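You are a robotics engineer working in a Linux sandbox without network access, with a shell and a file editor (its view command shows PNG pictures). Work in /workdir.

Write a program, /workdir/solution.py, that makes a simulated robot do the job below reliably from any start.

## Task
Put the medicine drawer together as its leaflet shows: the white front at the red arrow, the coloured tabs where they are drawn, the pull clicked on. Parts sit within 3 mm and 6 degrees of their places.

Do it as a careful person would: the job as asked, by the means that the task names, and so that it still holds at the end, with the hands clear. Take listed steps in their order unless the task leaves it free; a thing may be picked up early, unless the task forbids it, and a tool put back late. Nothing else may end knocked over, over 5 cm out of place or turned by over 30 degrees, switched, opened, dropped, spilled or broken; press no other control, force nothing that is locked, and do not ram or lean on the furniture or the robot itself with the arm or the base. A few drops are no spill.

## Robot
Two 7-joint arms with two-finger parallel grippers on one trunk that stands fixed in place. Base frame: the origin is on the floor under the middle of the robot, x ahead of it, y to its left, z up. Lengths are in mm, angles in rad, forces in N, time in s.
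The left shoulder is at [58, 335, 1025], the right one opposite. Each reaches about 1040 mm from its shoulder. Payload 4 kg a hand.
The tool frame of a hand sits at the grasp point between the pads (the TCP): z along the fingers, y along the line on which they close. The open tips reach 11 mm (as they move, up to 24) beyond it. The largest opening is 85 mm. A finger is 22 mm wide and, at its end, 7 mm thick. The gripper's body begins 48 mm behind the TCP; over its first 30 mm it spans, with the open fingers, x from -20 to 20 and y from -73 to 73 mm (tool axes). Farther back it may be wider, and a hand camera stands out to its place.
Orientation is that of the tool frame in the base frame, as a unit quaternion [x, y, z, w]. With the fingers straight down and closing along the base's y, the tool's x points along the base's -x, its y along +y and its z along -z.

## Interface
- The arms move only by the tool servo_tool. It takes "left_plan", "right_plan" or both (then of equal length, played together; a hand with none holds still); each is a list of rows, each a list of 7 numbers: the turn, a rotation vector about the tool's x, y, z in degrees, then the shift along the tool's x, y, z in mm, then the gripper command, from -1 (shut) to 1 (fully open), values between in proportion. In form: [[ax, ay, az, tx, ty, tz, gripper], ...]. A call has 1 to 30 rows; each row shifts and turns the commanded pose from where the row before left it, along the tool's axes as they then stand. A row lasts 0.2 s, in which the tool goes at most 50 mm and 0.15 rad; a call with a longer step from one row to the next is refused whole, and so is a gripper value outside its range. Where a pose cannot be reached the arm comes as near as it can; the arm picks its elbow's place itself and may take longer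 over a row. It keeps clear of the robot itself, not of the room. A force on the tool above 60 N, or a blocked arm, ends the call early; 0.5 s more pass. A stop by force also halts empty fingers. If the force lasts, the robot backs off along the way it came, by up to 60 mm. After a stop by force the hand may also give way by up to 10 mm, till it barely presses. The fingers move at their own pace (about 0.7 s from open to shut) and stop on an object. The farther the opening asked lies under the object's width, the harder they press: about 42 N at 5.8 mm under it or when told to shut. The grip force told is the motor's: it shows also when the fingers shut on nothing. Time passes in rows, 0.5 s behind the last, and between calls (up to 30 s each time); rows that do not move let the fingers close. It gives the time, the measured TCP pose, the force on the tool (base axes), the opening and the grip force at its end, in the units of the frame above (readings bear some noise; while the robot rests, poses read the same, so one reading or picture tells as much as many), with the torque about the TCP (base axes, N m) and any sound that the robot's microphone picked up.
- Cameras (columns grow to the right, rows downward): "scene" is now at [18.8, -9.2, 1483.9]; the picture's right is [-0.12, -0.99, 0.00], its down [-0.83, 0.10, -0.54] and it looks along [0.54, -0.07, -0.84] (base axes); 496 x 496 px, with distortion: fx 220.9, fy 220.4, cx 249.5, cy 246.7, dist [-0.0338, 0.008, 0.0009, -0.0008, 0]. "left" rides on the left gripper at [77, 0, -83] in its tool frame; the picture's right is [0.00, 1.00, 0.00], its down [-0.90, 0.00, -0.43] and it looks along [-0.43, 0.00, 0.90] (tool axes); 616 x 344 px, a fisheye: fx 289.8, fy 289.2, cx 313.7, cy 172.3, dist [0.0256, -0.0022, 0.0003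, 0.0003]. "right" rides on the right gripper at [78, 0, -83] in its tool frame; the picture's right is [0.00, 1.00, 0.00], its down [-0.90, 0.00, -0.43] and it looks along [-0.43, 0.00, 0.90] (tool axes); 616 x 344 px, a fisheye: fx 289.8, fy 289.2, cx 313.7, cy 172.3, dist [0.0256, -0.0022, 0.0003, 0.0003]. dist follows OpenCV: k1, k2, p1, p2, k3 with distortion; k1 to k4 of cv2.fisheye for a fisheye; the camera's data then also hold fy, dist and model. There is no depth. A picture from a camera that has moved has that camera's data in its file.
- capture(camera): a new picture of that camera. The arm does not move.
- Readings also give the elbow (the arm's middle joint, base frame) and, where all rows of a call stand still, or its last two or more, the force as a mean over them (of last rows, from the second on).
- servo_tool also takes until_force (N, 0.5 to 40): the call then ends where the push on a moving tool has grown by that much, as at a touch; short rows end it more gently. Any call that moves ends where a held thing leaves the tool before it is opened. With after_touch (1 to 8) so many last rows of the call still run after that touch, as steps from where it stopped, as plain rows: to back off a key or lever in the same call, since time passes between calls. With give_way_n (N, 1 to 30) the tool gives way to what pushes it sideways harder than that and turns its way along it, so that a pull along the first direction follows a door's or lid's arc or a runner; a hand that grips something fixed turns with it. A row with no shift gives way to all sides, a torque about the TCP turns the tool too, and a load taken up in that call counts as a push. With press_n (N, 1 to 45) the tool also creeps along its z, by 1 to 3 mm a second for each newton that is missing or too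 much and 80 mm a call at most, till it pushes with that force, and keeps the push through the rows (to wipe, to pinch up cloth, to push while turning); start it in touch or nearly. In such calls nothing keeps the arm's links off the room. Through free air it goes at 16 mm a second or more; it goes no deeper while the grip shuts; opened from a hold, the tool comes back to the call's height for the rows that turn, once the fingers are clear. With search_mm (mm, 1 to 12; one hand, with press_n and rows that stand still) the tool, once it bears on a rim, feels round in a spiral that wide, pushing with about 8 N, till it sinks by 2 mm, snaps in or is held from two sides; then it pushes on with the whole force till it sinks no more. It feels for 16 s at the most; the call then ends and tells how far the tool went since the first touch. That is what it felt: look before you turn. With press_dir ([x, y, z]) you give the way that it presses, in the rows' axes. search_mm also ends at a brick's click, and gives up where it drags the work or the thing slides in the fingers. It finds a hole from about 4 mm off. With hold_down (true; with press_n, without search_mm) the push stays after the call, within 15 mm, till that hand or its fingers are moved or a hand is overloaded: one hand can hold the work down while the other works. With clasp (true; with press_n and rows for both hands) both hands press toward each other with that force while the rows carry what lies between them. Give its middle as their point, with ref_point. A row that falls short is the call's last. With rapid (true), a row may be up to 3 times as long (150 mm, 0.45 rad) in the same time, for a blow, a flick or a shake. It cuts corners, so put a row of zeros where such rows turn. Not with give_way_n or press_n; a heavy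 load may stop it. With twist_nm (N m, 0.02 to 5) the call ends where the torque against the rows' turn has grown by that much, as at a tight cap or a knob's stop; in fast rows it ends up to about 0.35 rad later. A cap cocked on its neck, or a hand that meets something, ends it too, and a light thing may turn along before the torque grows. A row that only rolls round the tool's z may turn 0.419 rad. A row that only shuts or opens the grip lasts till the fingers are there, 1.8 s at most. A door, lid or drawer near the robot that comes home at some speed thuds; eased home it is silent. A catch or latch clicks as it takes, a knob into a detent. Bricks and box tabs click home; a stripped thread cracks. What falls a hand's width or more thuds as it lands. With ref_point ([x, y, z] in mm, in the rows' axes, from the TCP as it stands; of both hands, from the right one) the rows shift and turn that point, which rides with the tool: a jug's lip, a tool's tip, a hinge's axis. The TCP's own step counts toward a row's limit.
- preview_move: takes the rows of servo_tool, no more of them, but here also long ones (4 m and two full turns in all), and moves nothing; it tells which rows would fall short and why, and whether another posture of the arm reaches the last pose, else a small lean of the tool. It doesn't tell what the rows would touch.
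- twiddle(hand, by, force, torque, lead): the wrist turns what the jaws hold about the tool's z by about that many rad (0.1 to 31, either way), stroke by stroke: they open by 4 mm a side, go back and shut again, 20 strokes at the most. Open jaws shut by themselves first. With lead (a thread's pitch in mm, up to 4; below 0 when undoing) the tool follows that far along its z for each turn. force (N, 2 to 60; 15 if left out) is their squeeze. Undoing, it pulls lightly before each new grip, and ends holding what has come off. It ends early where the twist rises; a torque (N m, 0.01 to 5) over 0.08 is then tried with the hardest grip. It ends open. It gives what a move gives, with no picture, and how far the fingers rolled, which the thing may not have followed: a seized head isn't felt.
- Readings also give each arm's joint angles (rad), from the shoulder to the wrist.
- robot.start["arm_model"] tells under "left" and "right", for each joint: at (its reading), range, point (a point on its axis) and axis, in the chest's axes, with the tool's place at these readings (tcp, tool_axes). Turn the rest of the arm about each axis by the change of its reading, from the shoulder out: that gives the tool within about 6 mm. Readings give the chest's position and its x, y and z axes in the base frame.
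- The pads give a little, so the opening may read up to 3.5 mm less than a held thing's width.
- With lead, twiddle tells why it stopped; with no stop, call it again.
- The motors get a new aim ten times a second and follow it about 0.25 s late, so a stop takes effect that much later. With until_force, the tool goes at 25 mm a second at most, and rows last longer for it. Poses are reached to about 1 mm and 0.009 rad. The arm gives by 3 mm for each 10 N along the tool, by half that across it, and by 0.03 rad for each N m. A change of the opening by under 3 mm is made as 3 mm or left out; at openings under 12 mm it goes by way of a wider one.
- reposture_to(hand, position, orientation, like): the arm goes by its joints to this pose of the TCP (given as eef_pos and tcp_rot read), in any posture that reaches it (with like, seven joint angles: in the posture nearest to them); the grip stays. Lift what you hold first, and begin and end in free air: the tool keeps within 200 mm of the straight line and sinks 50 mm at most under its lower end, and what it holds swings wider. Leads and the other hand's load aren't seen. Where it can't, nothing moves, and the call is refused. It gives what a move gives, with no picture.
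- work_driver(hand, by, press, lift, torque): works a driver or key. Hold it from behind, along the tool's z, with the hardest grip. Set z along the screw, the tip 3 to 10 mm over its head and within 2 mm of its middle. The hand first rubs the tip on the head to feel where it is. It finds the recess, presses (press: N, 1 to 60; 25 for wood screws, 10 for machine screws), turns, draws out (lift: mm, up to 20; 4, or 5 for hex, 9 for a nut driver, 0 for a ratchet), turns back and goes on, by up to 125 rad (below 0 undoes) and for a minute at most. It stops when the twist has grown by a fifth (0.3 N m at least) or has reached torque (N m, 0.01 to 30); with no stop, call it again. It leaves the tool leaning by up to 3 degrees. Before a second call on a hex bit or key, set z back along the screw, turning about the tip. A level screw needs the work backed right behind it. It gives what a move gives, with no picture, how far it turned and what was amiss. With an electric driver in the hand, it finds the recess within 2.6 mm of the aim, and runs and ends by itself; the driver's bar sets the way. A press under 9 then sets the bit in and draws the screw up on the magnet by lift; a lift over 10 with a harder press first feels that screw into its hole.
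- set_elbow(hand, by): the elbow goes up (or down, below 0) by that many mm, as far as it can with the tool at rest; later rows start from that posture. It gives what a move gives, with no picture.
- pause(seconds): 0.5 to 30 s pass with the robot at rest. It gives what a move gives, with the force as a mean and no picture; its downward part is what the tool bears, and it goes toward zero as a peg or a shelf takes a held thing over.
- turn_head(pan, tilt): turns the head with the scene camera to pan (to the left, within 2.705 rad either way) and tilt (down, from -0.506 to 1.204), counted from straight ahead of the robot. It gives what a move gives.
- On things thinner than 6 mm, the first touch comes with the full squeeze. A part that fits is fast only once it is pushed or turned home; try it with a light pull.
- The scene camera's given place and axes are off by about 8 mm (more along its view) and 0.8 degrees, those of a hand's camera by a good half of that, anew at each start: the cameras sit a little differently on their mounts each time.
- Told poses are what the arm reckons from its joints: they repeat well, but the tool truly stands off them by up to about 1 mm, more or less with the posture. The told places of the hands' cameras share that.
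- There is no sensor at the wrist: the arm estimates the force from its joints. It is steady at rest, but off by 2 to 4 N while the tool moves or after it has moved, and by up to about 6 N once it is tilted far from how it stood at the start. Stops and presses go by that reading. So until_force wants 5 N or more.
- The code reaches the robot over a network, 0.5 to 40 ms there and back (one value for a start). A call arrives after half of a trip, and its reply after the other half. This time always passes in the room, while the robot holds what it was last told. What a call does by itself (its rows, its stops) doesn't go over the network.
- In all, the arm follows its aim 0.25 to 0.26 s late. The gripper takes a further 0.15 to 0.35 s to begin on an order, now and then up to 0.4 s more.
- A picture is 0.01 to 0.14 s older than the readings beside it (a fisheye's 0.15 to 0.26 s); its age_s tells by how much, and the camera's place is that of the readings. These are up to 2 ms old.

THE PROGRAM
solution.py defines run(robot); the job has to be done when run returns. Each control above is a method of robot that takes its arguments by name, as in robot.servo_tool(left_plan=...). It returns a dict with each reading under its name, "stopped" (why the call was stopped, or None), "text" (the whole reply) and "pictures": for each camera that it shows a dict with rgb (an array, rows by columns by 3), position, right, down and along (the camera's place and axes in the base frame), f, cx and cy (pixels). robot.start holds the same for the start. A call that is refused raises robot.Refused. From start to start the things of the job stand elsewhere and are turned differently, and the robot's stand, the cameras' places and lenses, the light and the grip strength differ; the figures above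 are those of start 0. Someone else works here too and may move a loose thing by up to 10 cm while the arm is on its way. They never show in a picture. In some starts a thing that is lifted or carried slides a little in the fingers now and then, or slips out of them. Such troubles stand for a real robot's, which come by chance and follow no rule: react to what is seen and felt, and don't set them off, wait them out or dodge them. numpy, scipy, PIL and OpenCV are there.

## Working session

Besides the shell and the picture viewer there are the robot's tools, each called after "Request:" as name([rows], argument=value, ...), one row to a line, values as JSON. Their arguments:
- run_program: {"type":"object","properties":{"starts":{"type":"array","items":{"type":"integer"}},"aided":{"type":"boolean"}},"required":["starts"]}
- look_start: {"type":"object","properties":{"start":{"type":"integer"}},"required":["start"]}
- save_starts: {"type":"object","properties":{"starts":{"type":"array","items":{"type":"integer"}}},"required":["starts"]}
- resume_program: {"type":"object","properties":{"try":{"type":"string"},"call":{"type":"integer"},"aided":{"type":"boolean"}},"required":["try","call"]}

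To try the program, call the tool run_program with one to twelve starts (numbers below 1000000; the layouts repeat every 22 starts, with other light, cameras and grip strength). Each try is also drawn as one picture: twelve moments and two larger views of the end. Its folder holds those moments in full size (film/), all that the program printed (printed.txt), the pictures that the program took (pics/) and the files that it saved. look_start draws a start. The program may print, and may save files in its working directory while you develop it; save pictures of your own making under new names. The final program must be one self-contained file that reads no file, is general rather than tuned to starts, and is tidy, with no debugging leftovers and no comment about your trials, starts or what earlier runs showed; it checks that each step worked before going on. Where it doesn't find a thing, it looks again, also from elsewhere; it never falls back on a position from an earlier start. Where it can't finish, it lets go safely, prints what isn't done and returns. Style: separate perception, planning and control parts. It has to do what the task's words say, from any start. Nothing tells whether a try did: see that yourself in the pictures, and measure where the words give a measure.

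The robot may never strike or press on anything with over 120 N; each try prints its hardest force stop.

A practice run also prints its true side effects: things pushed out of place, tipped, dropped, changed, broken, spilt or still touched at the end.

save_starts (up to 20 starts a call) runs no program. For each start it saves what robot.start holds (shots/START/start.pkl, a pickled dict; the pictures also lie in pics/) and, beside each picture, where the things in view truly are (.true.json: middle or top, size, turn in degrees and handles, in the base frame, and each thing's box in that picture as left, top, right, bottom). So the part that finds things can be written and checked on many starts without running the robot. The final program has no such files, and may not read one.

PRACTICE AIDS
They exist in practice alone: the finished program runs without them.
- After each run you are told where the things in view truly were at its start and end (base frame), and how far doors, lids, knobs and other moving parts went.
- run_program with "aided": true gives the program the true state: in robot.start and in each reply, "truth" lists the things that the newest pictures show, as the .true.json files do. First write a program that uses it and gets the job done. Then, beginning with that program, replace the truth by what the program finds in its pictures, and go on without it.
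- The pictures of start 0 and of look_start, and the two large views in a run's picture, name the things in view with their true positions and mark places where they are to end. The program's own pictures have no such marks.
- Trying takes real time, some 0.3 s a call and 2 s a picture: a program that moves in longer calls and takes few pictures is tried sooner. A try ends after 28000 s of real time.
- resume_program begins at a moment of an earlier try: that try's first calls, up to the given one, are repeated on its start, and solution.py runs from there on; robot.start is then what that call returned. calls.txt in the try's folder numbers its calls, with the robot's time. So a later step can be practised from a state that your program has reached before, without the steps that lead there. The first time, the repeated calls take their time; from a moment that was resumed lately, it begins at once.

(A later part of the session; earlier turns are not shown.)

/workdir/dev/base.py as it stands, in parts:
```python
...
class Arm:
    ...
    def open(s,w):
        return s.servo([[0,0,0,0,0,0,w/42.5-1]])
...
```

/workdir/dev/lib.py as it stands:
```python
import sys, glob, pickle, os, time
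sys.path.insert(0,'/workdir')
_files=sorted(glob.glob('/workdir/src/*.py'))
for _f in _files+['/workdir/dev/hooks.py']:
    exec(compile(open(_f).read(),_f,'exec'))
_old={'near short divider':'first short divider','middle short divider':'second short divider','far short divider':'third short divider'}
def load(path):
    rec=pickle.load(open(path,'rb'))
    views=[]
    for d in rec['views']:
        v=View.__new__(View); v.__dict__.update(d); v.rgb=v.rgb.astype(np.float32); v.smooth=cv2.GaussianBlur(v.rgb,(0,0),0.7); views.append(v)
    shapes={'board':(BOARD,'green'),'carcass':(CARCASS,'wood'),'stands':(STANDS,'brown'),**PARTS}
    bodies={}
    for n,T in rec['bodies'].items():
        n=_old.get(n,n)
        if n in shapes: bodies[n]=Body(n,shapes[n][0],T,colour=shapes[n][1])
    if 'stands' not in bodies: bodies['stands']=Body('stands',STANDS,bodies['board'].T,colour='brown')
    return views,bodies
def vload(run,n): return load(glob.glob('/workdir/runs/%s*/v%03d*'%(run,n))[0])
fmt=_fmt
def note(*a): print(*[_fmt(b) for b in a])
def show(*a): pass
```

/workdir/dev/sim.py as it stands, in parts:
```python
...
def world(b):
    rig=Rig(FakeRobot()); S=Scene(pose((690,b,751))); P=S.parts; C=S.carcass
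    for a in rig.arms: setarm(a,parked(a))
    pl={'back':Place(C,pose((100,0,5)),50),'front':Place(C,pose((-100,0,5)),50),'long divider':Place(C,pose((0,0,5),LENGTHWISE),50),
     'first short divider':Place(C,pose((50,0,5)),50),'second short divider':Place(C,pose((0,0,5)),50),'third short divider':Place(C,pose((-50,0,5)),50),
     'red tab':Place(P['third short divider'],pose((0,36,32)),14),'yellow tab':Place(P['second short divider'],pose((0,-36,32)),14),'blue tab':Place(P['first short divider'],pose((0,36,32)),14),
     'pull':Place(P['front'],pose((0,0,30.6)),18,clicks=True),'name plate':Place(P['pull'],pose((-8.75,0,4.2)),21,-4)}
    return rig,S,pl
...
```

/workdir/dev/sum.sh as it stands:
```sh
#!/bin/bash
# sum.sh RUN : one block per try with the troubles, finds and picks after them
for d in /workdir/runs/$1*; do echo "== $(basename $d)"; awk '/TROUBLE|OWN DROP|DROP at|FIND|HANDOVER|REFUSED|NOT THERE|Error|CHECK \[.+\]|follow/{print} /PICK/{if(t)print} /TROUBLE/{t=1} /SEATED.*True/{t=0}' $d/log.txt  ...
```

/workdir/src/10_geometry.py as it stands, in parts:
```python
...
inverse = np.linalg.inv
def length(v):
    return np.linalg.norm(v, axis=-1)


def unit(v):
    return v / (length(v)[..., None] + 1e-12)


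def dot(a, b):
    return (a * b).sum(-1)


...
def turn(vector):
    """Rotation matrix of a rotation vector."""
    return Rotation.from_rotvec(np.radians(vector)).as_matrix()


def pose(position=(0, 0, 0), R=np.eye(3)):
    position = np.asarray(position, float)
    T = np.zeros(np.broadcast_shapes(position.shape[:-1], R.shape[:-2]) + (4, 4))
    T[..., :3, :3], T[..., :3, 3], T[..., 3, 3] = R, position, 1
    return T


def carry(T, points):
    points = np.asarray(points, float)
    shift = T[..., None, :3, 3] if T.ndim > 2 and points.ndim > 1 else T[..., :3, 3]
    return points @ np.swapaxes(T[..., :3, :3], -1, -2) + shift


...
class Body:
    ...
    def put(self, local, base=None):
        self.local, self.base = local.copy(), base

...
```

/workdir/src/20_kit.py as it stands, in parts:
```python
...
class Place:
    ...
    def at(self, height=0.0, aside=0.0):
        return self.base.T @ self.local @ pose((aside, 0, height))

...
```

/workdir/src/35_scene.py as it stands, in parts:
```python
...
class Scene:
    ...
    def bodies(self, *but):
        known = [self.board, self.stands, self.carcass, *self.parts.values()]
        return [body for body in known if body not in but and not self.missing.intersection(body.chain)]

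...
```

Request:
run_program(starts=[22,23,24,25,26,27,28,29,30,31])

```text
start 22: the program ran to its end; ended at 432 s after 276 calls; force stops 0; side effects: none; picture: runs/025_start22/film.png
truly, at the start (base frame, mm): drawer front middle [560.0, 225.0, 786.0], turned -90.0 degrees; drawer back middle [620.0, 225.0, 776.0], turned 90.0 degrees; long divider middle [680.0, -115.0, 774.0], turned 0.0 degrees; short divider middle [680.0, 225.0, 774.0], turned -90.0 degrees; red index tab middle [680.0, -180.0, 775.0], turned -90.0 degrees; short divider middle [800.0, 225.0, 774.0], turned -90.0 degrees; yellow index tab middle [740.0, -180.0, 775.0], turned -90.0 degrees; short divider middle [740.0, 225.0, 774.0], turned -90.0 degrees; blue index tab middle [800.0, -180.0, 775.0], turned -90.0 degrees; name plate middle [670.0, -248.0, 769.0], turned -90.0 degrees; teal pull middle [580.0, -205.0, 779.0], turned -90.0 degrees; medicine drawer carcass middle [690.0, 20.0, 778.0], turned -90.0 degrees; drawer parts board middle [680.0, 20.0, 760.0], turned -90.0 degrees; plaster pack middle [565.0, 420.0, 748.0], turned -87.0 degrees; folded green t-shirt middle [661.0, -425.0, 771.0], turned -89.0 degrees; gauze pack middle [640.0, 415.0, 748.0], turned -94.0 degrees
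truly, at the end (base frame, mm): drawer front middle [591.0, 18.0, 791.0], turned -90.0 degrees; drawer back middle [791.0, 17.0, 781.0], turned 90.0 degrees; long divider middle [691.0, 17.0, 779.0], turned 0.0 degrees; short divider middle [741.0, 17.0, 779.0], turned -90.0 degrees; red index tab middle [642.0, 53.0, 804.0], turned -89.0 degrees; short divider middle [642.0, 17.0, 779.0], turned -90.0 degrees; yellow index tab middle [692.0, -18.0, 804.0], turned -90.0 degrees; short divider middle [692.0, 18.0, 779.0], turned -90.0 degrees; blue index tab middle [741.0, 53.0, 804.0], turned -91.0 degrees; name plate middle [583.0, 18.0, 809.0], turned -90.0 degrees; teal pull middle [581.0, 18.0, 806.0], turned -90.0 degrees; plaster pack middle [565.0, 420.0, 748.0], turned -87.0 degrees; folded green t-shirt middle [661.0, -425.0, 771.0], turned -89.0 degrees; gauze pack middle [640.0, 415.0, 748.0], turned -94.0 degrees; folded green t-shirt middle [660.0, -434.0, 750.0], turned -91.0 degrees; ointment pack middle [715.0, 420.0, 748.0], turned -88.0 degrees
The drawer is put together.

start 23: the program ran to its end; ended at 429 s after 278 calls; force stops 0; side effects: none; picture: runs/025_start23/film.png
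truly, at the start (base frame, mm): drawer front middle [560.0, 225.0, 786.0], turned -90.0 degrees; drawer back middle [620.0, 225.0, 776.0], turned 90.0 degrees; long divider middle [680.0, -115.0, 774.0], turned 0.0 degrees; short divider middle [680.0, 225.0, 774.0], turned -90.0 degrees; red index tab middle [680.0, -180.0, 775.0], turned -90.0 degrees; short divider middle [800.0, 225.0, 774.0], turned -90.0 degrees; yellow index tab middle [740.0, -180.0, 775.0], turned -90.0 degrees; short divider middle [740.0, 225.0, 774.0], turned -90.0 degrees; blue index tab middle [800.0, -180.0, 775.0], turned -90.0 degrees; name plate middle [670.0, -248.0, 769.0], turned -90.0 degrees; teal pull middle [580.0, -205.0, 779.0], turned -90.0 degrees; folded green t-shirt middle [661.0, -425.0, 771.0], turned -89.0 degrees; folded green t-shirt middle [660.0, -434.0, 750.0], turned -91.0 degrees; medicine drawer carcass middle [690.0, 20.0, 778.0], turned -90.0 degrees; drawer parts board middle [680.0, 20.0, 760.0], turned -90.0 degrees; plaster pack middle [565.0, 420.0, 748.0], turned -87.0 degrees
truly, at the end (base frame, mm): drawer front middle [590.0, 19.0, 791.0], turned -90.0 degrees; drawer back middle [791.0, 20.0, 781.0], turned 90.0 degrees; long divider middle [691.0, 20.0, 779.0], turned 0.0 degrees; short divider middle [741.0, 20.0, 779.0], turned -90.0 degrees; red index tab middle [641.0, 54.0, 804.0], turned -89.0 degrees; short divider middle [641.0, 19.0, 779.0], turned -90.0 degrees; yellow index tab middle [691.0, -16.0, 804.0], turned -90.0 degrees; short divider middle [691.0, 20.0, 779.0], turned -90.0 degrees; blue index tab middle [741.0, 56.0, 804.0], turned -90.0 degrees; name plate middle [582.0, 18.0, 809.0], turned -89.0 degrees; teal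 pull middle [580.0, 19.0, 806.0], turned -89.0 degrees; plaster pack middle [565.0, 420.0, 748.0], turned -87.0 degrees; folded green t-shirt middle [661.0, -425.0, 771.0], turned -89.0 degrees; gauze pack middle [640.0, 415.0, 748.0], turned -94.0 degrees; folded green t-shirt middle [660.0, -434.0, 750.0], turned -91.0 degrees; ointment pack middle [715.0, 420.0, 748.0], turned -88.0 degrees
The drawer is put together.

start 24: the program ran to its end; ended at 414 s after 276 calls; force stops 0; side effects: none; picture: runs/025_start24/film.png
truly, at the start (base frame, mm): drawer front middle [560.0, 225.0, 786.0], turned -90.0 degrees; drawer back middle [620.0, 225.0, 776.0], turned 90.0 degrees; long divider middle [680.0, -115.0, 774.0], turned 0.0 degrees; short divider middle [680.0, 225.0, 774.0], turned -90.0 degrees; red index tab middle [680.0, -180.0, 775.0], turned -90.0 degrees; short divider middle [800.0, 225.0, 774.0], turned -90.0 degrees; yellow index tab middle [740.0, -180.0, 775.0], turned -90.0 degrees; short divider middle [740.0, 225.0, 774.0], turned -90.0 degrees; blue index tab middle [800.0, -180.0, 775.0], turned -90.0 degrees; name plate middle [670.0, -248.0, 769.0], turned -90.0 degrees; teal pull middle [580.0, -205.0, 779.0], turned -90.0 degrees; medicine drawer carcass middle [690.0, 20.0, 778.0], turned -90.0 degrees; drawer parts board middle [680.0, 20.0, 760.0], turned -90.0 degrees; plaster pack middle [565.0, 420.0, 748.0], turned -87.0 degrees; gauze pack middle [640.0, 415.0, 748.0], turned -94.0 degrees; ointment pack middle [715.0, 420.0, 748.0], turned -88.0 degrees
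truly, at the end (base frame, mm): drawer front middle [591.0, 20.0, 791.0], turned -90.0 degrees; drawer back middle [791.0, 20.0, 781.0], turned 90.0 degrees; long divider middle [691.0, 20.0, 779.0], turned 0.0 degrees; short divider middle [741.0, 20.0, 779.0], turned -90.0 degrees; red index tab middle [641.0, 55.0, 804.0], turned -89.0 degrees; short divider middle [641.0, 19.0, 779.0], turned -90.0 degrees; yellow index tab middle [690.0, -17.0, 804.0], turned -90.0 degrees; short divider middle [691.0, 20.0, 779.0], turned -90.0 degrees; blue index tab middle [741.0, 56.0, 804.0], turned -90.0 degrees; name plate middle [581.0, 20.0, 809.0], turned -90.0 degrees; teal pull middle [580.0, 20.0, 806.0], turned -90.0 degrees; plaster pack middle [565.0, 420.0, 748.0], turned -87.0 degrees; folded green t-shirt middle [661.0, -425.0, 771.0], turned -89.0 degrees; gauze pack middle [640.0, 415.0, 748.0], turned -94.0 degrees; folded green t-shirt middle [660.0, -434.0, 750.0], turned -91.0 degrees; ointment pack middle [715.0, 420.0, 748.0], turned -88.0 degrees
The drawer is put together.

start 25: the program ran to its end; ended at 449 s after 314 calls; force stops 0; side effects: none; picture: runs/025_start25/film.png
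truly, at the start (base frame, mm): drawer front middle [560.0, 225.0, 786.0], turned -90.0 degrees; drawer back middle [620.0, 225.0, 776.0], turned 90.0 degrees; long divider middle [680.0, -115.0, 774.0], turned 0.0 degrees; short divider middle [680.0, 225.0, 774.0], turned -90.0 degrees; red index tab middle [680.0, -180.0, 775.0], turned -90.0 degrees; short divider middle [800.0, 225.0, 774.0], turned -90.0 degrees; yellow index tab middle [740.0, -180.0, 775.0], turned -90.0 degrees; short divider middle [740.0, 225.0, 774.0], turned -90.0 degrees; blue index tab middle [800.0, -180.0, 775.0], turned -90.0 degrees; name plate middle [670.0, -248.0, 769.0], turned -90.0 degrees; teal pull middle [580.0, -205.0, 779.0], turned -90.0 degrees; folded green t-shirt middle [661.0, -425.0, 771.0], turned -89.0 degrees; folded green t-shirt middle [660.0, -434.0, 750.0], turned -91.0 degrees; medicine drawer carcass middle [690.0, 20.0, 778.0], turned -90.0 degrees; drawer parts board middle [680.0, 20.0, 760.0], turned -90.0 degrees; plaster pack middle [565.0, 420.0, 748.0], turned -87.0 degrees
truly, at the end (base frame, mm): drawer front middle [591.0, 19.0, 791.0], turned -90.0 degrees; drawer back middle [792.0, 20.0, 781.0], turned 90.0 degrees; long divider middle [691.0, 19.0, 779.0], turned 0.0 degrees; short divider middle [742.0, 20.0, 779.0], turned -90.0 degrees; red index tab middle [641.0, 55.0, 804.0], turned -89.0 degrees; short divider middle [642.0, 18.0, 779.0], turned -90.0 degrees; yellow index tab middle [692.0, -16.0, 804.0], turned -90.0 degrees; short divider middle [691.0, 19.0, 779.0], turned -90.0 degrees; blue index tab middle [741.0, 57.0, 804.0], turned -90.0 degrees; name plate middle [582.0, 19.0, 809.0], turned -89.0 degrees; teal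 pull middle [581.0, 19.0, 806.0], turned -89.0 degrees; plaster pack middle [565.0, 420.0, 748.0], turned -87.0 degrees; folded green t-shirt middle [661.0, -425.0, 771.0], turned -89.0 degrees; gauze pack middle [640.0, 415.0, 748.0], turned -94.0 degrees; folded green t-shirt middle [660.0, -434.0, 750.0], turned -91.0 degrees; ointment pack middle [715.0, 420.0, 748.0], turned -88.0 degrees
The drawer is put together.

start 26: the program ran to its end; ended at 523 s after 293 calls; force stops 0; side effects: none; picture: runs/025_start26/film.png
truly, at the start (base frame, mm): drawer front middle [560.0, 225.0, 786.0], turned -90.0 degrees; drawer back middle [620.0, 225.0, 776.0], turned 90.0 degrees; long divider middle [680.0, -115.0, 774.0], turned 0.0 degrees; short divider middle [680.0, 225.0, 774.0], turned -90.0 degrees; red index tab middle [680.0, -180.0, 775.0], turned -90.0 degrees; short divider middle [800.0, 225.0, 774.0], turned -90.0 degrees; yellow index tab middle [740.0, -180.0, 775.0], turned -90.0 degrees; short divider middle [740.0, 225.0, 774.0], turned -90.0 degrees; blue index tab middle [800.0, -180.0, 775.0], turned -90.0 degrees; name plate middle [670.0, -248.0, 769.0], turned -90.0 degrees; teal pull middle [549.0, -202.0, 771.0], turned -46.0 degrees; medicine drawer carcass middle [690.0, 20.0, 778.0], turned -90.0 degrees; plaster pack middle [565.0, 420.0, 748.0], turned -87.0 degrees; drawer parts board middle [680.0, 20.0, 760.0], turned -90.0 degrees; folded green t-shirt middle [661.0, -425.0, 771.0], turned -89.0 degrees; gauze pack middle [640.0, 415.0, 748.0], turned -94.0 degrees
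truly, at the end (base frame, mm): drawer front middle [591.0, 18.0, 791.0], turned -90.0 degrees; drawer back middle [791.0, 20.0, 781.0], turned 90.0 degrees; long divider middle [691.0, 19.0, 779.0], turned 1.0 degrees; short divider middle [741.0, 19.0, 779.0], turned -90.0 degrees; red index tab middle [641.0, 54.0, 804.0], turned -89.0 degrees; short divider middle [641.0, 18.0, 779.0], turned -90.0 degrees; yellow index tab middle [691.0, -17.0, 804.0], turned -89.0 degrees; short divider middle [691.0, 18.0, 779.0], turned -90.0 degrees; blue index tab middle [740.0, 55.0, 804.0], turned -89.0 degrees; name plate middle [581.0, 17.0, 809.0], turned -90.0 degrees; teal pull middle [580.0, 18.0, 806.0], turned -90.0 degrees; plaster pack middle [565.0, 420.0, 748.0], turned -87.0 degrees; folded green t-shirt middle [661.0, -425.0, 771.0], turned -89.0 degrees; gauze pack middle [640.0, 415.0, 748.0], turned -94.0 degrees; folded green t-shirt middle [660.0, -434.0, 750.0], turned -91.0 degrees; ointment pack middle [715.0, 420.0, 748.0], turned -88.0 degrees
Try 1 for the pull: the part slipped out of the fingers.
The drawer is put together.

start 27: the program ran to its end; ended at 433 s after 266 calls; force stops 0; side effects: none; picture: runs/025_start27/film.png
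truly, at the start (base frame, mm): drawer front middle [560.0, 275.0, 786.0], turned -90.0 degrees; drawer back middle [620.0, 275.0, 776.0], turned 90.0 degrees; long divider middle [680.0, -65.0, 774.0], turned 0.0 degrees; short divider middle [680.0, 275.0, 774.0], turned -90.0 degrees; red index tab middle [680.0, -130.0, 775.0], turned -90.0 degrees; short divider middle [800.0, 275.0, 774.0], turned -90.0 degrees; yellow index tab middle [740.0, -130.0, 775.0], turned -90.0 degrees; short divider middle [740.0, 275.0, 774.0], turned -90.0 degrees; blue index tab middle [800.0, -130.0, 775.0], turned -90.0 degrees; name plate middle [670.0, -198.0, 769.0], turned -90.0 degrees; teal pull middle [561.0, -173.0, 771.0], turned -67.0 degrees; folded green t-shirt middle [661.0, -375.0, 771.0], turned -89.0 degrees; plaster pack middle [565.0, 470.0, 748.0], turned -87.0 degrees; folded green t-shirt middle [660.0, -384.0, 750.0], turned -91.0 degrees; gauze pack middle [640.0, 465.0, 748.0], turned -94.0 degrees; medicine drawer carcass middle [690.0, 70.0, 778.0], turned -90.0 degrees
truly, at the end (base frame, mm): drawer front middle [593.0, 67.0, 791.0], turned -89.0 degrees; drawer back middle [794.0, 69.0, 781.0], turned 91.0 degrees; long divider middle [693.0, 68.0, 779.0], turned 1.0 degrees; short divider middle [743.0, 69.0, 779.0], turned -89.0 degrees; red index tab middle [643.0, 105.0, 804.0], turned -89.0 degrees; short divider middle [644.0, 67.0, 779.0], turned -89.0 degrees; yellow index tab middle [693.0, 33.0, 804.0], turned -89.0 degrees; short divider middle [693.0, 68.0, 779.0], turned -89.0 degrees; blue index tab middle [743.0, 105.0, 804.0], turned -90.0 degrees; name plate middle [585.0, 66.0, 809.0], turned -90.0 degrees; teal pull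 middle [583.0, 67.0, 806.0], turned -90.0 degrees; plaster pack middle [565.0, 470.0, 748.0], turned -87.0 degrees; folded green t-shirt middle [661.0, -375.0, 771.0], turned -89.0 degrees; gauze pack middle [640.0, 465.0, 748.0], turned -94.0 degrees; folded green t-shirt middle [660.0, -384.0, 750.0], turned -91.0 degrees; ointment pack middle [715.0, 470.0, 748.0], turned -88.0 degrees
The drawer is put together.

start 28: the program ran to its end; ended at 146 s after 59 calls; force stops 0; side effects: none; picture: runs/025_start28/film.png
truly, at the start (base frame, mm): drawer front middle [560.0, 175.0, 786.0], turned -90.0 degrees; drawer back middle [620.0, 175.0, 776.0], turned 90.0 degrees; long divider middle [680.0, -165.0, 774.0], turned 0.0 degrees; short divider middle [680.0, 175.0, 774.0], turned -90.0 degrees; red index tab middle [680.0, -230.0, 775.0], turned -90.0 degrees; short divider middle [800.0, 175.0, 774.0], turned -90.0 degrees; yellow index tab middle [740.0, -230.0, 775.0], turned -90.0 degrees; short divider middle [740.0, 175.0, 774.0], turned -90.0 degrees; blue index tab middle [800.0, -230.0, 775.0], turned -90.0 degrees; name plate middle [670.0, -298.0, 769.0], turned -90.0 degrees; teal pull middle [576.0, -217.0, 775.0], turned -117.0 degrees; medicine drawer carcass middle [690.0, -30.0, 778.0], turned -90.0 degrees; drawer parts board middle [680.0, -30.0, 760.0], turned -90.0 degrees; folded green t-shirt middle [661.0, -475.0, 771.0], turned -89.0 degrees; folded green t-shirt middle [660.0, -484.0, 750.0], turned -91.0 degrees; plaster pack middle [565.0, 370.0, 748.0], turned -87.0 degrees
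truly, at the end (base frame, mm): drawer front middle [560.0, 175.0, 786.0], turned -90.0 degrees; drawer back middle [598.0, 136.0, 763.0], turned 90.0 degrees; long divider middle [680.0, -165.0, 774.0], turned 0.0 degrees; short divider middle [680.0, 175.0, 774.0], turned -90.0 degrees; red index tab middle [680.0, -230.0, 775.0], turned -90.0 degrees; short divider middle [800.0, 175.0, 774.0], turned -90.0 degrees; yellow index tab middle [740.0, -230.0, 775.0], turned -90.0 degrees; short divider middle [740.0, 175.0, 774.0], turned -90.0 degrees; blue index tab middle [800.0, -230.0, 775.0], turned -90.0 degrees; name plate middle [670.0, -298.0, 769.0], turned -90.0 degrees; teal pull middle [576.0, -217.0, 775.0], turned -117.0 degrees; plaster pack middle [565.0, 370.0, 748.0], turned -87.0 degrees; folded green t-shirt middle [661.0, -475.0, 771.0], turned -89.0 degrees; gauze pack middle [640.0, 365.0, 748.0], turned -94.0 degrees; folded green t-shirt middle [660.0, -484.0, 750.0], turned -91.0 degrees; ointment pack middle [715.0, 370.0, 748.0], turned -88.0 degrees
Try 1 for the back: the part slipped out of the fingers.
Try 2 for the back: there is no way to hold the back.
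Try 3 for the back: there is no way to hold the back.
Try 4 for the back: there is no way to hold the back.
Try 5 for the back: there is no way to hold the back.
Try 6 for the back: there is no way to hold the back.
Not finished: there is no way to hold the back. Not in place: back, front, long divider, first short divider, second short divider, third short divider, red tab, yellow tab, blue tab, pull, name plate.

start 29: the program ran to its end; ended at 218 s after 102 calls; force stops 0; side effects: none; picture: runs/025_start29/film.png
truly, at the start (base frame, mm): drawer front middle [560.0, 225.0, 786.0], turned -90.0 degrees; drawer back middle [620.0, 225.0, 776.0], turned 90.0 degrees; long divider middle [680.0, -115.0, 774.0], turned 0.0 degrees; short divider middle [680.0, 225.0, 774.0], turned -90.0 degrees; red index tab middle [680.0, -180.0, 775.0], turned -90.0 degrees; short divider middle [800.0, 225.0, 774.0], turned -90.0 degrees; yellow index tab middle [740.0, -180.0, 775.0], turned -90.0 degrees; short divider middle [740.0, 225.0, 774.0], turned -90.0 degrees; blue index tab middle [800.0, -180.0, 775.0], turned -90.0 degrees; name plate middle [670.0, -248.0, 769.0], turned -90.0 degrees; teal pull middle [580.0, -205.0, 779.0], turned -90.0 degrees; medicine drawer carcass middle [690.0, 20.0, 778.0], turned -90.0 degrees; drawer parts board middle [680.0, 20.0, 760.0], turned -90.0 degrees; plaster pack middle [565.0, 420.0, 748.0], turned -87.0 degrees; gauze pack middle [640.0, 415.0, 748.0], turned -94.0 degrees; ointment pack middle [715.0, 420.0, 748.0], turned -88.0 degrees
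truly, at the end (base frame, mm): drawer front middle [590.0, 20.0, 791.0], turned -90.0 degrees; drawer back middle [790.0, 20.0, 781.0], turned 90.0 degrees; long divider middle [687.0, -61.0, 774.0], turned 0.0 degrees; short divider middle [680.0, 225.0, 774.0], turned -90.0 degrees; red index tab middle [680.0, -180.0, 775.0], turned -90.0 degrees; short divider middle [800.0, 225.0, 774.0], turned -90.0 degrees; yellow index tab middle [740.0, -180.0, 775.0], turned -90.0 degrees; short divider middle [740.0, 225.0, 774.0], turned -90.0 degrees; blue index tab middle [800.0, -180.0, 775.0], turned -90.0 degrees; name plate middle [670.0, -248.0, 769.0], turned -90.0 degrees; teal pull middle [580.0, -205.0, 779.0], turned -90.0 degrees; plaster pack middle [565.0, 420.0, 748.0], turned -87.0 degrees; folded green t-shirt middle [661.0, -425.0, 771.0], turned -89.0 degrees; gauze pack middle [640.0, 415.0, 748.0], turned -94.0 degrees; folded green t-shirt middle [660.0, -433.0, 750.0], turned -91.0 degrees; ointment pack middle [715.0, 420.0, 748.0], turned -88.0 degrees
Try 1 for the long divider: the part slipped out of the fingers.
Try 2 for the long divider: there is no way to hold the long divider.
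Try 3 for the long divider: there is no way to hold the long divider.
Try 4 for the long divider: there is no way to hold the long divider.
Try 5 for the long divider: there is no way to hold the long divider.
Try 6 for the long divider: there is no way to hold the long divider.
Not finished: there is no way to hold the long divider. Not in place: long divider, first short divider, second short divider, third short divider, red tab, yellow tab, blue tab, pull, name plate.

start 30: the program ran to its end; ended at 430 s after 268 calls; force stops 0; side effects: none; picture: runs/025_start30/film.png
truly, at the start (base frame, mm): drawer front middle [560.0, 225.0, 786.0], turned -90.0 degrees; drawer back middle [620.0, 225.0, 776.0], turned 90.0 degrees; long divider middle [680.0, -115.0, 774.0], turned 0.0 degrees; short divider middle [680.0, 225.0, 774.0], turned -90.0 degrees; red index tab middle [680.0, -180.0, 775.0], turned -90.0 degrees; short divider middle [800.0, 225.0, 774.0], turned -90.0 degrees; yellow index tab middle [740.0, -180.0, 775.0], turned -90.0 degrees; short divider middle [740.0, 225.0, 774.0], turned -90.0 degrees; blue index tab middle [800.0, -180.0, 775.0], turned -90.0 degrees; name plate middle [670.0, -248.0, 769.0], turned -90.0 degrees; teal pull middle [580.0, -205.0, 779.0], turned -90.0 degrees; medicine drawer carcass middle [690.0, 20.0, 778.0], turned -90.0 degrees; drawer parts board middle [680.0, 20.0, 760.0], turned -90.0 degrees
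truly, at the end (base frame, mm): drawer front middle [592.0, 18.0, 791.0], turned -90.0 degrees; drawer back middle [792.0, 19.0, 781.0], turned 90.0 degrees; long divider middle [692.0, 19.0, 779.0], turned 0.0 degrees; short divider middle [742.0, 19.0, 779.0], turned -90.0 degrees; red index tab middle [642.0, 54.0, 804.0], turned -89.0 degrees; short divider middle [642.0, 18.0, 779.0], turned -90.0 degrees; yellow index tab middle [693.0, -17.0, 804.0], turned -90.0 degrees; short divider middle [692.0, 18.0, 779.0], turned -90.0 degrees; blue index tab middle [742.0, 55.0, 804.0], turned -90.0 degrees; name plate middle [583.0, 19.0, 809.0], turned -90.0 degrees; teal pull middle [582.0, 18.0, 806.0], turned -90.0 degrees; plaster pack middle [565.0, 420.0, 748.0], turned -87.0 degrees; folded green t-shirt middle [661.0, -425.0, 771.0], turned -89.0 degrees; gauze pack middle [640.0, 415.0, 748.0], turned -94.0 degrees; folded green t-shirt middle [660.0, -434.0, 750.0], turned -91.0 degrees; ointment pack middle [715.0, 420.0, 748.0], turned -88.0 degrees
The drawer is put together.

start 31: the program ran to its end; ended at 489 s after 291 calls; force stops 0; side effects: none; picture: runs/025_start31/film.png
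truly, at the start (base frame, mm): drawer front middle [560.0, 275.0, 786.0], turned -90.0 degrees; drawer back middle [620.0, 275.0, 776.0], turned 90.0 degrees; long divider middle [680.0, -65.0, 774.0], turned 0.0 degrees; short divider middle [680.0, 275.0, 774.0], turned -90.0 degrees; red index tab middle [680.0, -130.0, 775.0], turned -90.0 degrees; short divider middle [800.0, 275.0, 774.0], turned -90.0 degrees; yellow index tab middle [740.0, -130.0, 775.0], turned -90.0 degrees; short divider middle [740.0, 275.0, 774.0], turned -90.0 degrees; blue index tab middle [800.0, -130.0, 775.0], turned -90.0 degrees; name plate middle [670.0, -198.0, 769.0], turned -90.0 degrees; teal pull middle [604.0, -115.0, 776.0], turned 94.0 degrees; folded green t-shirt middle [661.0, -375.0, 771.0], turned -89.0 degrees; folded green t-shirt middle [660.0, -384.0, 750.0], turned -91.0 degrees; medicine drawer carcass middle [690.0, 70.0, 778.0], turned -90.0 degrees; drawer parts board middle [680.0, 70.0, 760.0], turned -90.0 degrees; plaster pack middle [565.0, 470.0, 748.0], turned -87.0 degrees
truly, at the end (base frame, mm): drawer front middle [592.0, 70.0, 791.0], turned -90.0 degrees; drawer back middle [793.0, 70.0, 781.0], turned 90.0 degrees; long divider middle [692.0, 70.0, 779.0], turned 0.0 degrees; short divider middle [742.0, 71.0, 779.0], turned -90.0 degrees; red index tab middle [643.0, 105.0, 804.0], turned -89.0 degrees; short divider middle [643.0, 70.0, 779.0], turned -90.0 degrees; yellow index tab middle [693.0, 35.0, 804.0], turned -91.0 degrees; short divider middle [693.0, 71.0, 779.0], turned -90.0 degrees; blue index tab middle [742.0, 107.0, 804.0], turned -91.0 degrees; name plate middle [583.0, 70.0, 809.0], turned -90.0 degrees; teal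 pull middle [582.0, 70.0, 806.0], turned -90.0 degrees; plaster pack middle [565.0, 470.0, 748.0], turned -87.0 degrees; folded green t-shirt middle [661.0, -375.0, 771.0], turned -89.0 degrees; gauze pack middle [640.0, 465.0, 748.0], turned -94.0 degrees; folded green t-shirt middle [660.0, -384.0, 750.0], turned -91.0 degrees; ointment pack middle [715.0, 470.0, 748.0], turned -88.0 degrees
The drawer is put together.
```

```bash
cd /workdir; W=150 dev/sum.sh 025 | grep -v "^==.*[2345]$" | head -40; ls runs/025_start28 runs/025_start29 | tr '\n' ' '; cat dev/v.py dev/sim.py
```

```text
== 025_start26
18 FIND pull 1189 0.60 0.93 0.88 [-133 -215 1.39 -0.91 -0.33 44]
324 FIND pull 764 0.61 0.97 3.07 [-134 -215 3.10 -0.21 0.25 43]
345 DROP at [[561 -136 890] [472 -353 1014]]
345 TROUBLE the part slipped out of the fingers
355 FIND pull 1140 0.56 0.92 0.55 [-134 -216 0.17 -4.78 9.95 42]
381 FIND pull 968 0.49 0.96 0.18 [-133 -216 1.97 -4.11 9.46 42]
381 PICK pull l w14 tip[0 4 33] z[0 -0.26 -0.97] x[0 -1 0.30] 22
== 025_start27
26 FIND pull 1044 0.57 0.95 0.13 [-119 -238 1.50 -0.20 0.21 22]
339 FIND pull 781 0.54 0.97 -0.20 [-118 -238 3.37 0.11 -0.23 22]
== 025_start28
18 FIND pull 1106 0.63 0.95 0.54 [-100 -194 9.33 -4.21 -16 -27]
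54 DROP at [[646 88 898] [555 306 991]]
54 TROUBLE the part slipped out of the fingers
65 FIND back 5359 0.57 0.95 -0.05 [-66 165 20 -144 1.10 105]
81 FIND back 2849 0.85 0.97 0.15 [-68 165 22 148 0.04 -101]
81 TROUBLE there is no way to hold the back
95 FIND back 2841 0.83 0.97 0.08 [-68 165 22 148 0.20 -101]
95 TROUBLE there is no way to hold the back
110 FIND back 2850 0.84 0.97 0.11 [-68 165 22 148 0.17 -101]
110 TROUBLE there is no way to hold the back
124 FIND back 2847 0.84 0.97 0.13 [-68 165 22 148 0.16 -101]
124 TROUBLE there is no way to hold the back
138 FIND back 2856 0.84 0.97 -0.02 [-68 165 22 148 0.15 -101]
138 TROUBLE there is no way to hold the back
== 025_start29
116 DROP at [[682 11 889] [587 -277 945]]
116 TROUBLE the part slipped out of the fingers
126 FIND long divider 1007 0.62 0.97 -0.02 [-3.91 -81 0.46 -0.32 -0.05 -90]
143 FIND long divider 1917 0.61 0.98 0.20 [-3.71 -81 0.73 0.04 0.19 -89]
143 TROUBLE there is no way to hold the long divider
160 FIND long divider 1880 0.60 0.98 0.13 [-3.59 -81 0.59 0.04 0.05 -90]
160 TROUBLE there is no way to hold the long divider
176 FIND long divider 1893 0.58 0.98 0.27 [-3.55 -81 0.35 0.06 0.03 -89]
176 TROUBLE there is no way to hold the long divider
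192 FIND long divider 1924 0.62 0.98 0.15 [-3.47 -81 0.58 0.14 0.15 -90]
192 TROUBLE there is no way to hold the long divider
209 FIND long divider 1893 0.66 0.97 0.21 [-3.59 -81 0.62 -0.11 -0.03 -89]
209 TROUBLE there is no way to hold the long divider
runs/025_start28: calls.txt film film.png log.txt pics printed.txt solution.py state_22.pkl state_34.pkl state_40.pkl state_46.pkl state_52.pkl v001_survey.pkl v002_leaflet.pkl v003_pick.pkl v004_search.pkl v005_close.pkl v006_close.pkl v007_close.pkl v008_close.pkl v009_close.pkl  runs/025_start29: calls.txt film film.png log.txt pics printed.txt solution.py state_35.pkl state_55.pkl state_65.pkl state_77.pkl state_83.pkl state_89.pkl state_95.pkl v001_survey.pkl v002_leaflet.pkl v003_pick.pkl v004_held.pkl v005_held.pkl v006_done.pkl v007_pick.pkl v008_held.pkl v009_held.pkl v010_done.pkl v011_pick.pkl v012_search.pkl v013_close.pkl v014_close.pkl v015_close.pkl v016_close.pkl v017_close.pkl # usage: v.py out.png run pkl-prefix[:viewidx[:x0,y0,x1,y1[:scale[:raw]]]] ...
from lib import *
out=sys.argv[1]; run_=glob.glob('/workdir/runs/'+sys.argv[2]+'*')[0]
ims=[]
for a in sys.argv[3:]:
    p=a.split(':')
    views,bodies=load(glob.glob(run_+'/v%03d*'%int(p[0]))[0])
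    idx=range(len(views)) if len(p)<2 or p[1]=='' else [int(p[1])]
    for i in idx:
        s=float(p[3]) if len(p)>3 and p[3] else (2 if len(p)<3 else 4)
        im=overlay(views[i],[] if len(p)>4 else list(bodies.values()),s)
        if len(p)>2 and p[2]:
            x0,y0,x1,y1=[int(int(v)*s) for v in p[2].split(',')]; im=im[y0:y1,x0:x1]
        ims.append(im)
W=1300; rows=[];cur=[];w=0
for im in ims:
    if cur and w+im.shape[1]>W: rows.append(cur);cur=[];w=0
    cur.append(im);w+=im.shape[1]
rows.append(cur)
W=max(sum(i.shape[1] for i in r) for r in rows)
o=[]
for r in rows:
    h=max(i.shape[0] for i in r); c=np.zeros((h,W,3),np.uint8);x=0
    for i in r: c[:i.shape[0],x:x+i.shape[1]]=i;x+=i.shape[1]
    o.append(c)
cv2.imwrite(out,np.vstack(o))
# a fake rig for offline planner tests
from lib import *
class FakeRobot:
    def __init__(s): s.start=pickle.load(open('/workdir/shots/0/start.pkl','rb'))
def setarm(arm,T,w=None):
    arm.rig.readings[arm.name+'_eef_pos']=T[:3,3]; arm.rig.readings[arm.name+'_tcp_rot']=Rotation.from_matrix(T[:3,:3]).as_quat()
    if w is not None: arm.rig.readings[arm.name+'_width']=w; arm.opening=w
def world(b):
    rig=Rig(FakeRobot()); S=Scene(pose((690,b,751))); P=S.parts; C=S.carcass
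    for a in rig.arms: setarm(a,parked(a))
    pl={'back':Place(C,pose((100,0,5)),50),'front':Place(C,pose((-100,0,5)),50),'long divider':Place(C,pose((0,0,5),LENGTHWISE),50),
     'first short divider':Place(C,pose((50,0,5)),50),'second short divider':Place(C,pose((0,0,5)),50),'third short divider':Place(C,pose((-50,0,5)),50),
     'red tab':Place(P['third short divider'],pose((0,36,32)),14),'yellow tab':Place(P['second short divider'],pose((0,-36,32)),14),'blue tab':Place(P['first short divider'],pose((0,36,32)),14),
     'pull':Place(P['front'],pose((0,0,30.6)),18,clicks=True),'name plate':Place(P['pull'],pose((-8.75,0,4.2)),21,-4)}
    return rig,S,pl
def desc(h):
    g=h.grasp; return '%s w%.1f tip%s z%s x%s'%(h.arm.name[0],h.width,fmt(carry(g,tip_reach(h.width)*Z).round(0)),fmt(g[:3,2]),fmt(g[:3,0].round(1)))
def world_from(run,n):
    views,B=vload(run,n); rig,S,pl=world(20)
    S.board.put(B["board"].T); S.carcass.put_at(B["carcass"].T,S.board)
    for k,p in S.parts.items():
        if k in B: p.put_at(B[k].T,S.board)
        else: S.missing.add(p)
    for a,(bx,T) in zip(rig.arms,views[-1].hands):
        setarm(a,T@pose(-Z),2*(bx[0][0][1]+1.5))
    return rig,S,pl,views
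```

```bash
cd /workdir/dev && python3 v.py /tmp/a.png 025_start28 5::::r 2>&1 | tail -3; python3 - <<'E'
import cv2,glob,pickle,numpy as np
ims=[]
for f in ['/workdir/runs/025_start28/v005_close.pkl','/workdir/runs/025_start29/v013_close.pkl']:
    r=pickle.load(open(f,'rb'))
    ims.append(np.hstack([v['rgb'][...,::-1] for v in r['views'][:2]]))
cv2.imwrite('/tmp/a.png',np.vstack(ims))
E
cat lib.py
```

```text
import sys, glob, pickle, os, time
sys.path.insert(0,'/workdir')
_files=sorted(glob.glob('/workdir/src/*.py'))
for _f in _files+['/workdir/dev/hooks.py']:
    exec(compile(open(_f).read(),_f,'exec'))
_old={'near short divider':'first short divider','middle short divider':'second short divider','far short divider':'third short divider'}
def load(path):
    rec=pickle.load(open(path,'rb'))
    views=[]
    for d in rec['views']:
        v=View.__new__(View); v.__dict__.update(d); v.rgb=v.rgb.astype(np.float32); v.smooth=cv2.GaussianBlur(v.rgb,(0,0),0.7); views.append(v)
    shapes={'board':(BOARD,'green'),'carcass':(CARCASS,'wood'),'stands':(STANDS,'brown'),**PARTS}
    bodies={}
    for n,T in rec['bodies'].items():
        n=_old.get(n,n)
        if n in shapes: bodies[n]=Body(n,shapes[n][0],T,colour=shapes[n][1])
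    if 'stands' not in bodies: bodies['stands']=Body('stands',STANDS,bodies['board'].T,colour='brown')
    return views,bodies
def vload(run,n): return load(glob.glob('/workdir/runs/%s*/v%03d*'%(run,n))[0])
fmt=_fmt
def note(*a): print(*[_fmt(b) for b in a])
def show(*a): pass
```

View /tmp/a.png

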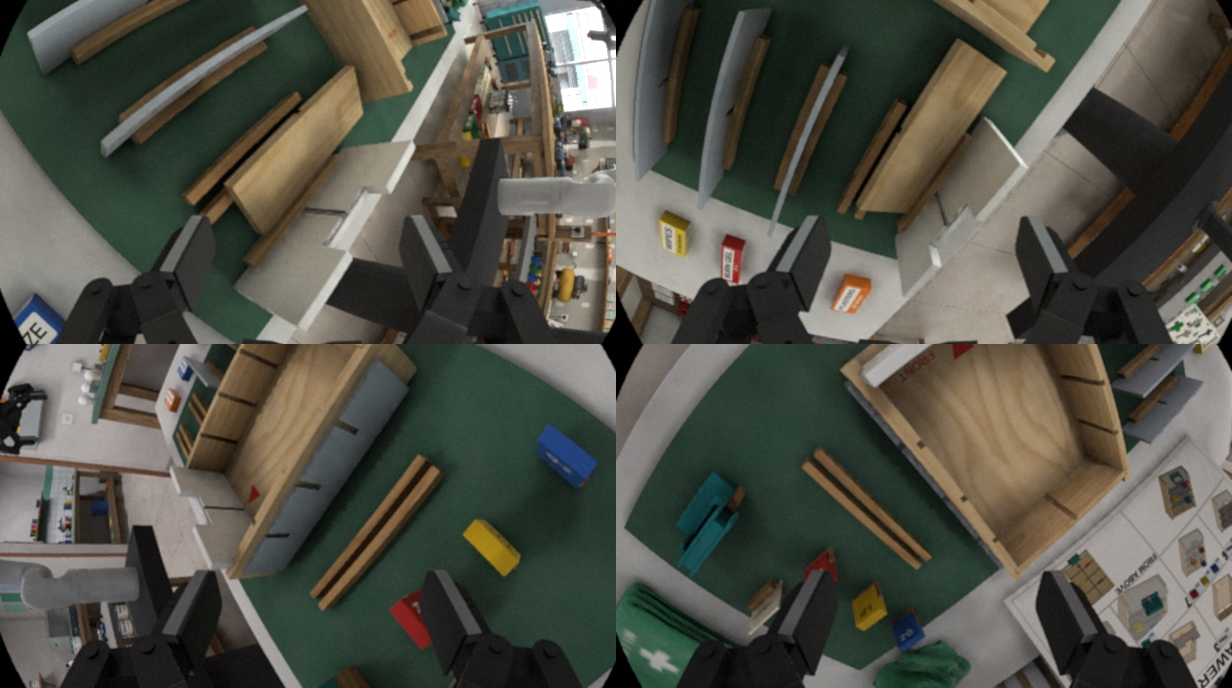

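```bash
cd /workdir/dev && which gcc cc g++ clang tcc; python3 -m pip list 2>/dev/null | head -30; cat t7.py | head -40; cat ed.py
```

```text
from sim import *
import lib; lib.note=lambda *a:0
import sys
for b in [int(a) for a in sys.argv[1:]] or (70,20,-30,-80):
    rig,S,pl=world(b); G=GraspPlanner(S,rig.arms); holds={}; M=MotionPlanner(S,holds); L,R=rig.arms
    note=lambda *a:0
    def go(arm,T,*Os):
        for k,O in enumerate(Os or [parked(arm.other)]):
            r=M.together(arm,T,O)
            if r: setarm(arm,T,arm.opening); setarm(arm.other,O,arm.other.opening); return '%d%s'%(len(r[arm]),'!'*k)
        print('FAIL'); setarm(arm,T); setarm(arm.other,O); return 'FAIL'
    print(b,[go(L,*(a.leaned(overhead(carry(S.board.T,(x,a.side*y,h)),a.side*hd,ln)) for a in rig.arms)) for x,y,h,hd,ln in STATIONS+WIDER_STATIONS])
    print('leaflet',go(L,L.leaned(overhead(carry(S.board.T,(110,75,215)),0,40))),fmt(L.T[:3,3]),fmt(M.room(L,L.T)))
    for n,p in pl.items():
        part=S.parts[n]; t=time.time(); h,sp=G.take(part,p); a=h.arm; a.opening=h.width+sp
        T=G.hand_at(a,part,h.grasps)[0]; r1=go(a,a.leaned(backed(T,STANDOFF)))
        c,s,short=G.puts(a,part,p,h.grasps); holds[a]=h
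        setarm(a,a.leaned(shifted(T,22*Z),limit=REACH),h.width)
        H=p.at(p.depth+HOVER,p.aside); r2=go(a,holding(a,H,h.grasp),*M.watches(h,p)); W=a.other.T
        print(' ',n[:8],describe(h),sp,short,'%.1f'%c[0],'eye',fmt((carry(W,CAMERA)-p.at(p.depth)[:3,3]).round()),r1,r2,'slack %.0f'%a.slacks(H@h.grasp).min(),'%.1fs'%(time.time()-t))
        holds.clear(); part.put(p.local,p.base); setarm(a,p.at(short[0])@h.grasp,h.width+11); setarm(a,M.raised(a,a.T,CLEAR))
        try:
            q=G.push(part,p); q.arm.opening=0; T=holding(q.arm,p.at(2),q.grasp); print('      push',describe(q),go(q.arm,q.arm.leaned(shifted(T,HOVER*Z),limit=REACH),*M.watches(q,p)))
        except Trouble as e: print('   ',e)
    print(go(L,parked(L)))
def sub(f,a,b):
    f='/workdir/src/'+{'G':'10_geometry','K':'20_kit','V':'30_perception','F':'32_search','S':'35_scene','C':'40_control','P':'50_plan','T':'60_task'}[f]+'.py'
    s=open(f).read(); assert s.count(a)==1,(f,a,s.count(a)); open(f,'w').write(s.replace(a,b))
def between(f,a,b,new):
    f='/workdir/src/'+{'G':'10_geometry','K':'20_kit','V':'30_perception','F':'32_search','S':'35_scene','C':'40_control','P':'50_plan','T':'60_task'}[f]+'.py'
    s=open(f).read(); assert s.count(a)==1,(f,a,s.count(a)); i=s.index(a); j=s.index(b,i+1) if b else len(s); open(f,'w').write(s[:i]+new+s[j:])which: no gcc in (/usr/local/sbin:/usr/local/bin:/usr/sbin:/usr/bin:/sbin:/bin)
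which: no cc in (/usr/local/sbin:/usr/local/bin:/usr/sbin:/usr/bin:/sbin:/bin)
which: no g++ in (/usr/local/sbin:/usr/local/bin:/usr/sbin:/usr/bin:/sbin:/bin)
which: no clang in (/usr/local/sbin:/usr/local/bin:/usr/sbin:/usr/bin:/sbin:/bin)
which: no tcc in (/usr/local/sbin:/usr/local/bin:/usr/sbin:/usr/bin:/sbin:/bin)
```

```bash
cd /workdir/dev && cat > fall.py <<'E'
# offline: crude rigid-body drops to get plausible resting poses (board frame). usage: fall.py
from sim import *
LO=np.array([-260.,-420,-20]); DIM=(520,840,130)
def field(bodies,B):
    occ=np.zeros(DIM,bool)
    for b in bodies:
        for lo,hi in np.sort(carry(inverse(B)@b.T,b.shape.boxes),axis=1):
            a=np.clip(np.round(lo-LO).astype(int),0,DIM); c=np.clip(np.round(hi-LO).astype(int),0,DIM)
            occ[a[0]:c[0],a[1]:c[1],a[2]:c[2]]=True
    best=np.full(DIM,100,np.int8); way=np.full(DIM,-1,np.int8)
    for k,(ax,s) in enumerate(((2,1),(0,1),(0,-1),(1,1),(1,-1))):
        o=np.moveaxis(occ,ax,0)[::-s]; d=np.zeros(o.shape,np.int8)
        for i in range(1,len(o)): d[i]=np.minimum(d[i-1]+1,60)*o[i]
        d=np.moveaxis(d[::-s],0,ax); m=occ&(d<best); best[m]=d[m]; way[m]=k
    return best,way
N_=np.array([Z,X,-X,Y,-Y])
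def surface(shape,pitch):
    pts=[]
    for (lo,hi),ax,sd in itertools.product(shape.boxes,range(3),(0,1)):
        g=[np.linspace(lo[i],hi[i],max(2,int(np.ceil((hi[i]-lo[i])/pitch))+1)) if i!=ax else [(lo,hi)[sd][ax]] for i in range(3)]
        pts.append(np.stack(np.meshgrid(*g),-1).reshape(-1,3))
    return np.unique(np.vstack(pts).round(2),axis=0)
def drop(shape,F,T0,v0,w0,mu=0.5,time_=0.9,dt=4e-4):
    best,way=F; vol=np.prod(shape.boxes[:,1]-shape.boxes[:,0],1); com=(shape.boxes.mean(1)*vol[:,None]).sum(0)/vol.sum()
    P=(surface(shape,3.9 if shape.size.max()>100 else 3)-com).astype(np.float32); I=((P*P).sum(1).mean()-(P*P).mean(0))
    p=carry(T0,com); R=T0[:,:3,:3].copy(); v=v0.copy(); w=w0.copy(); n=len(p)
    for it in range(int(time_/dt)):
        r=P@np.swapaxes(R,1,2).astype(np.float32); q=r+(p-LO).astype(np.float32)[:,None]; c=q.astype(np.int32)
        flat=(np.clip(c[...,0],0,DIM[0]-1)*DIM[1]+np.clip(c[...,1],0,DIM[1]-1))*DIM[2]+np.clip(c[...,2],0,DIM[2]-1)
        i,j=np.nonzero(way.ravel()[flat]>=0); f=np.zeros((n,3)); t=np.zeros((n,3))
        if len(i):
            fl=flat[i,j]; nn=N_[way.ravel()[fl]]; fr=dot(q[i,j]-c[i,j]-0.5,nn); d=best.ravel()[fl]-0.5-fr
            rr=r[i,j]; u=v[i]+np.cross(w[i],rr); un=dot(u,nn); ut=u-un[:,None]*nn; cnt=np.maximum(np.bincount(i,minlength=n)[i],2)
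            fn=np.maximum(3e5*d-450*un,0)/cnt; ft=-ut*np.minimum(mu*fn/(length(ut)+1e-6),500/cnt)[:,None]
            ff=nn*fn[:,None]+ft; np.add.at(f,i,ff); np.add.at(t,i,np.cross(rr,ff))
        v+=(f-9810*Z)*dt; wl=np.einsum('nji,nj->ni',R,w); tl=np.einsum('nji,nj->ni',R,t)
        wl+=(tl-np.cross(wl,I*wl))/I*dt; w=np.einsum('nij,nj->ni',R,wl)
        p+=v*dt; R=Rotation.from_rotvec(w*dt).as_matrix()@R
    return pose(p,R)@pose(-com),length(v)
if __name__=='__main__':
    rig,S,pl=world(20); B=S.board.T; out={}; rnd=np.random.default_rng(int(sys.argv[1])); n=24
    for name,p in pl.items():
        part=S.parts[name]; t=time.time(); F=field(S.bodies(part)+[S.table],B)
        a=inverse(B)@part.T; b=inverse(B)@p.at(); d=(b-a)[:3,3]*(1,1,0); s=np.r_[rnd.uniform(0,95,n-6),rnd.uniform(95,max(length(d),100),6)]
        pos=a[:3,3]*(1,1,0)+unit(d)*s[:,None]+Z*np.minimum(90,40+3*s)[:,None]
        T0=pose(pos,turn(rnd.normal(size=(n,3))*(5,4,2))@a[:3,:3])
        T,sp=drop(part.shape,F,T0,unit(d)*rnd.uniform(60,200,(n,1))+rnd.normal(size=(n,3))*15,rnd.normal(size=(n,3))*0.8)
        out[name]=(T,s); print(name,'%.0fs'%(time.time()-t),(sp>10).sum(),flush=True)
        part.put(p.local,p.base)
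    pickle.dump(out,open('/workdir/dev/falls%s.pkl'%sys.argv[1],'wb'))
E
export OMP_NUM_THREADS=1; (python3 fall.py 0 > /tmp/f0.txt 2>&1 & python3 fall.py 1 > /tmp/f1.txt 2>&1; wait); cat /tmp/f0.txt
```

```text
back 3s 1
front 4s 3
long divider 3s 4
first short divider 2s 0
second short divider 2s 1
third short divider 2s 1
red tab 2s 2
yellow tab 2s 4
blue tab 2s 0
pull 3s 3
name plate 3s 1
```

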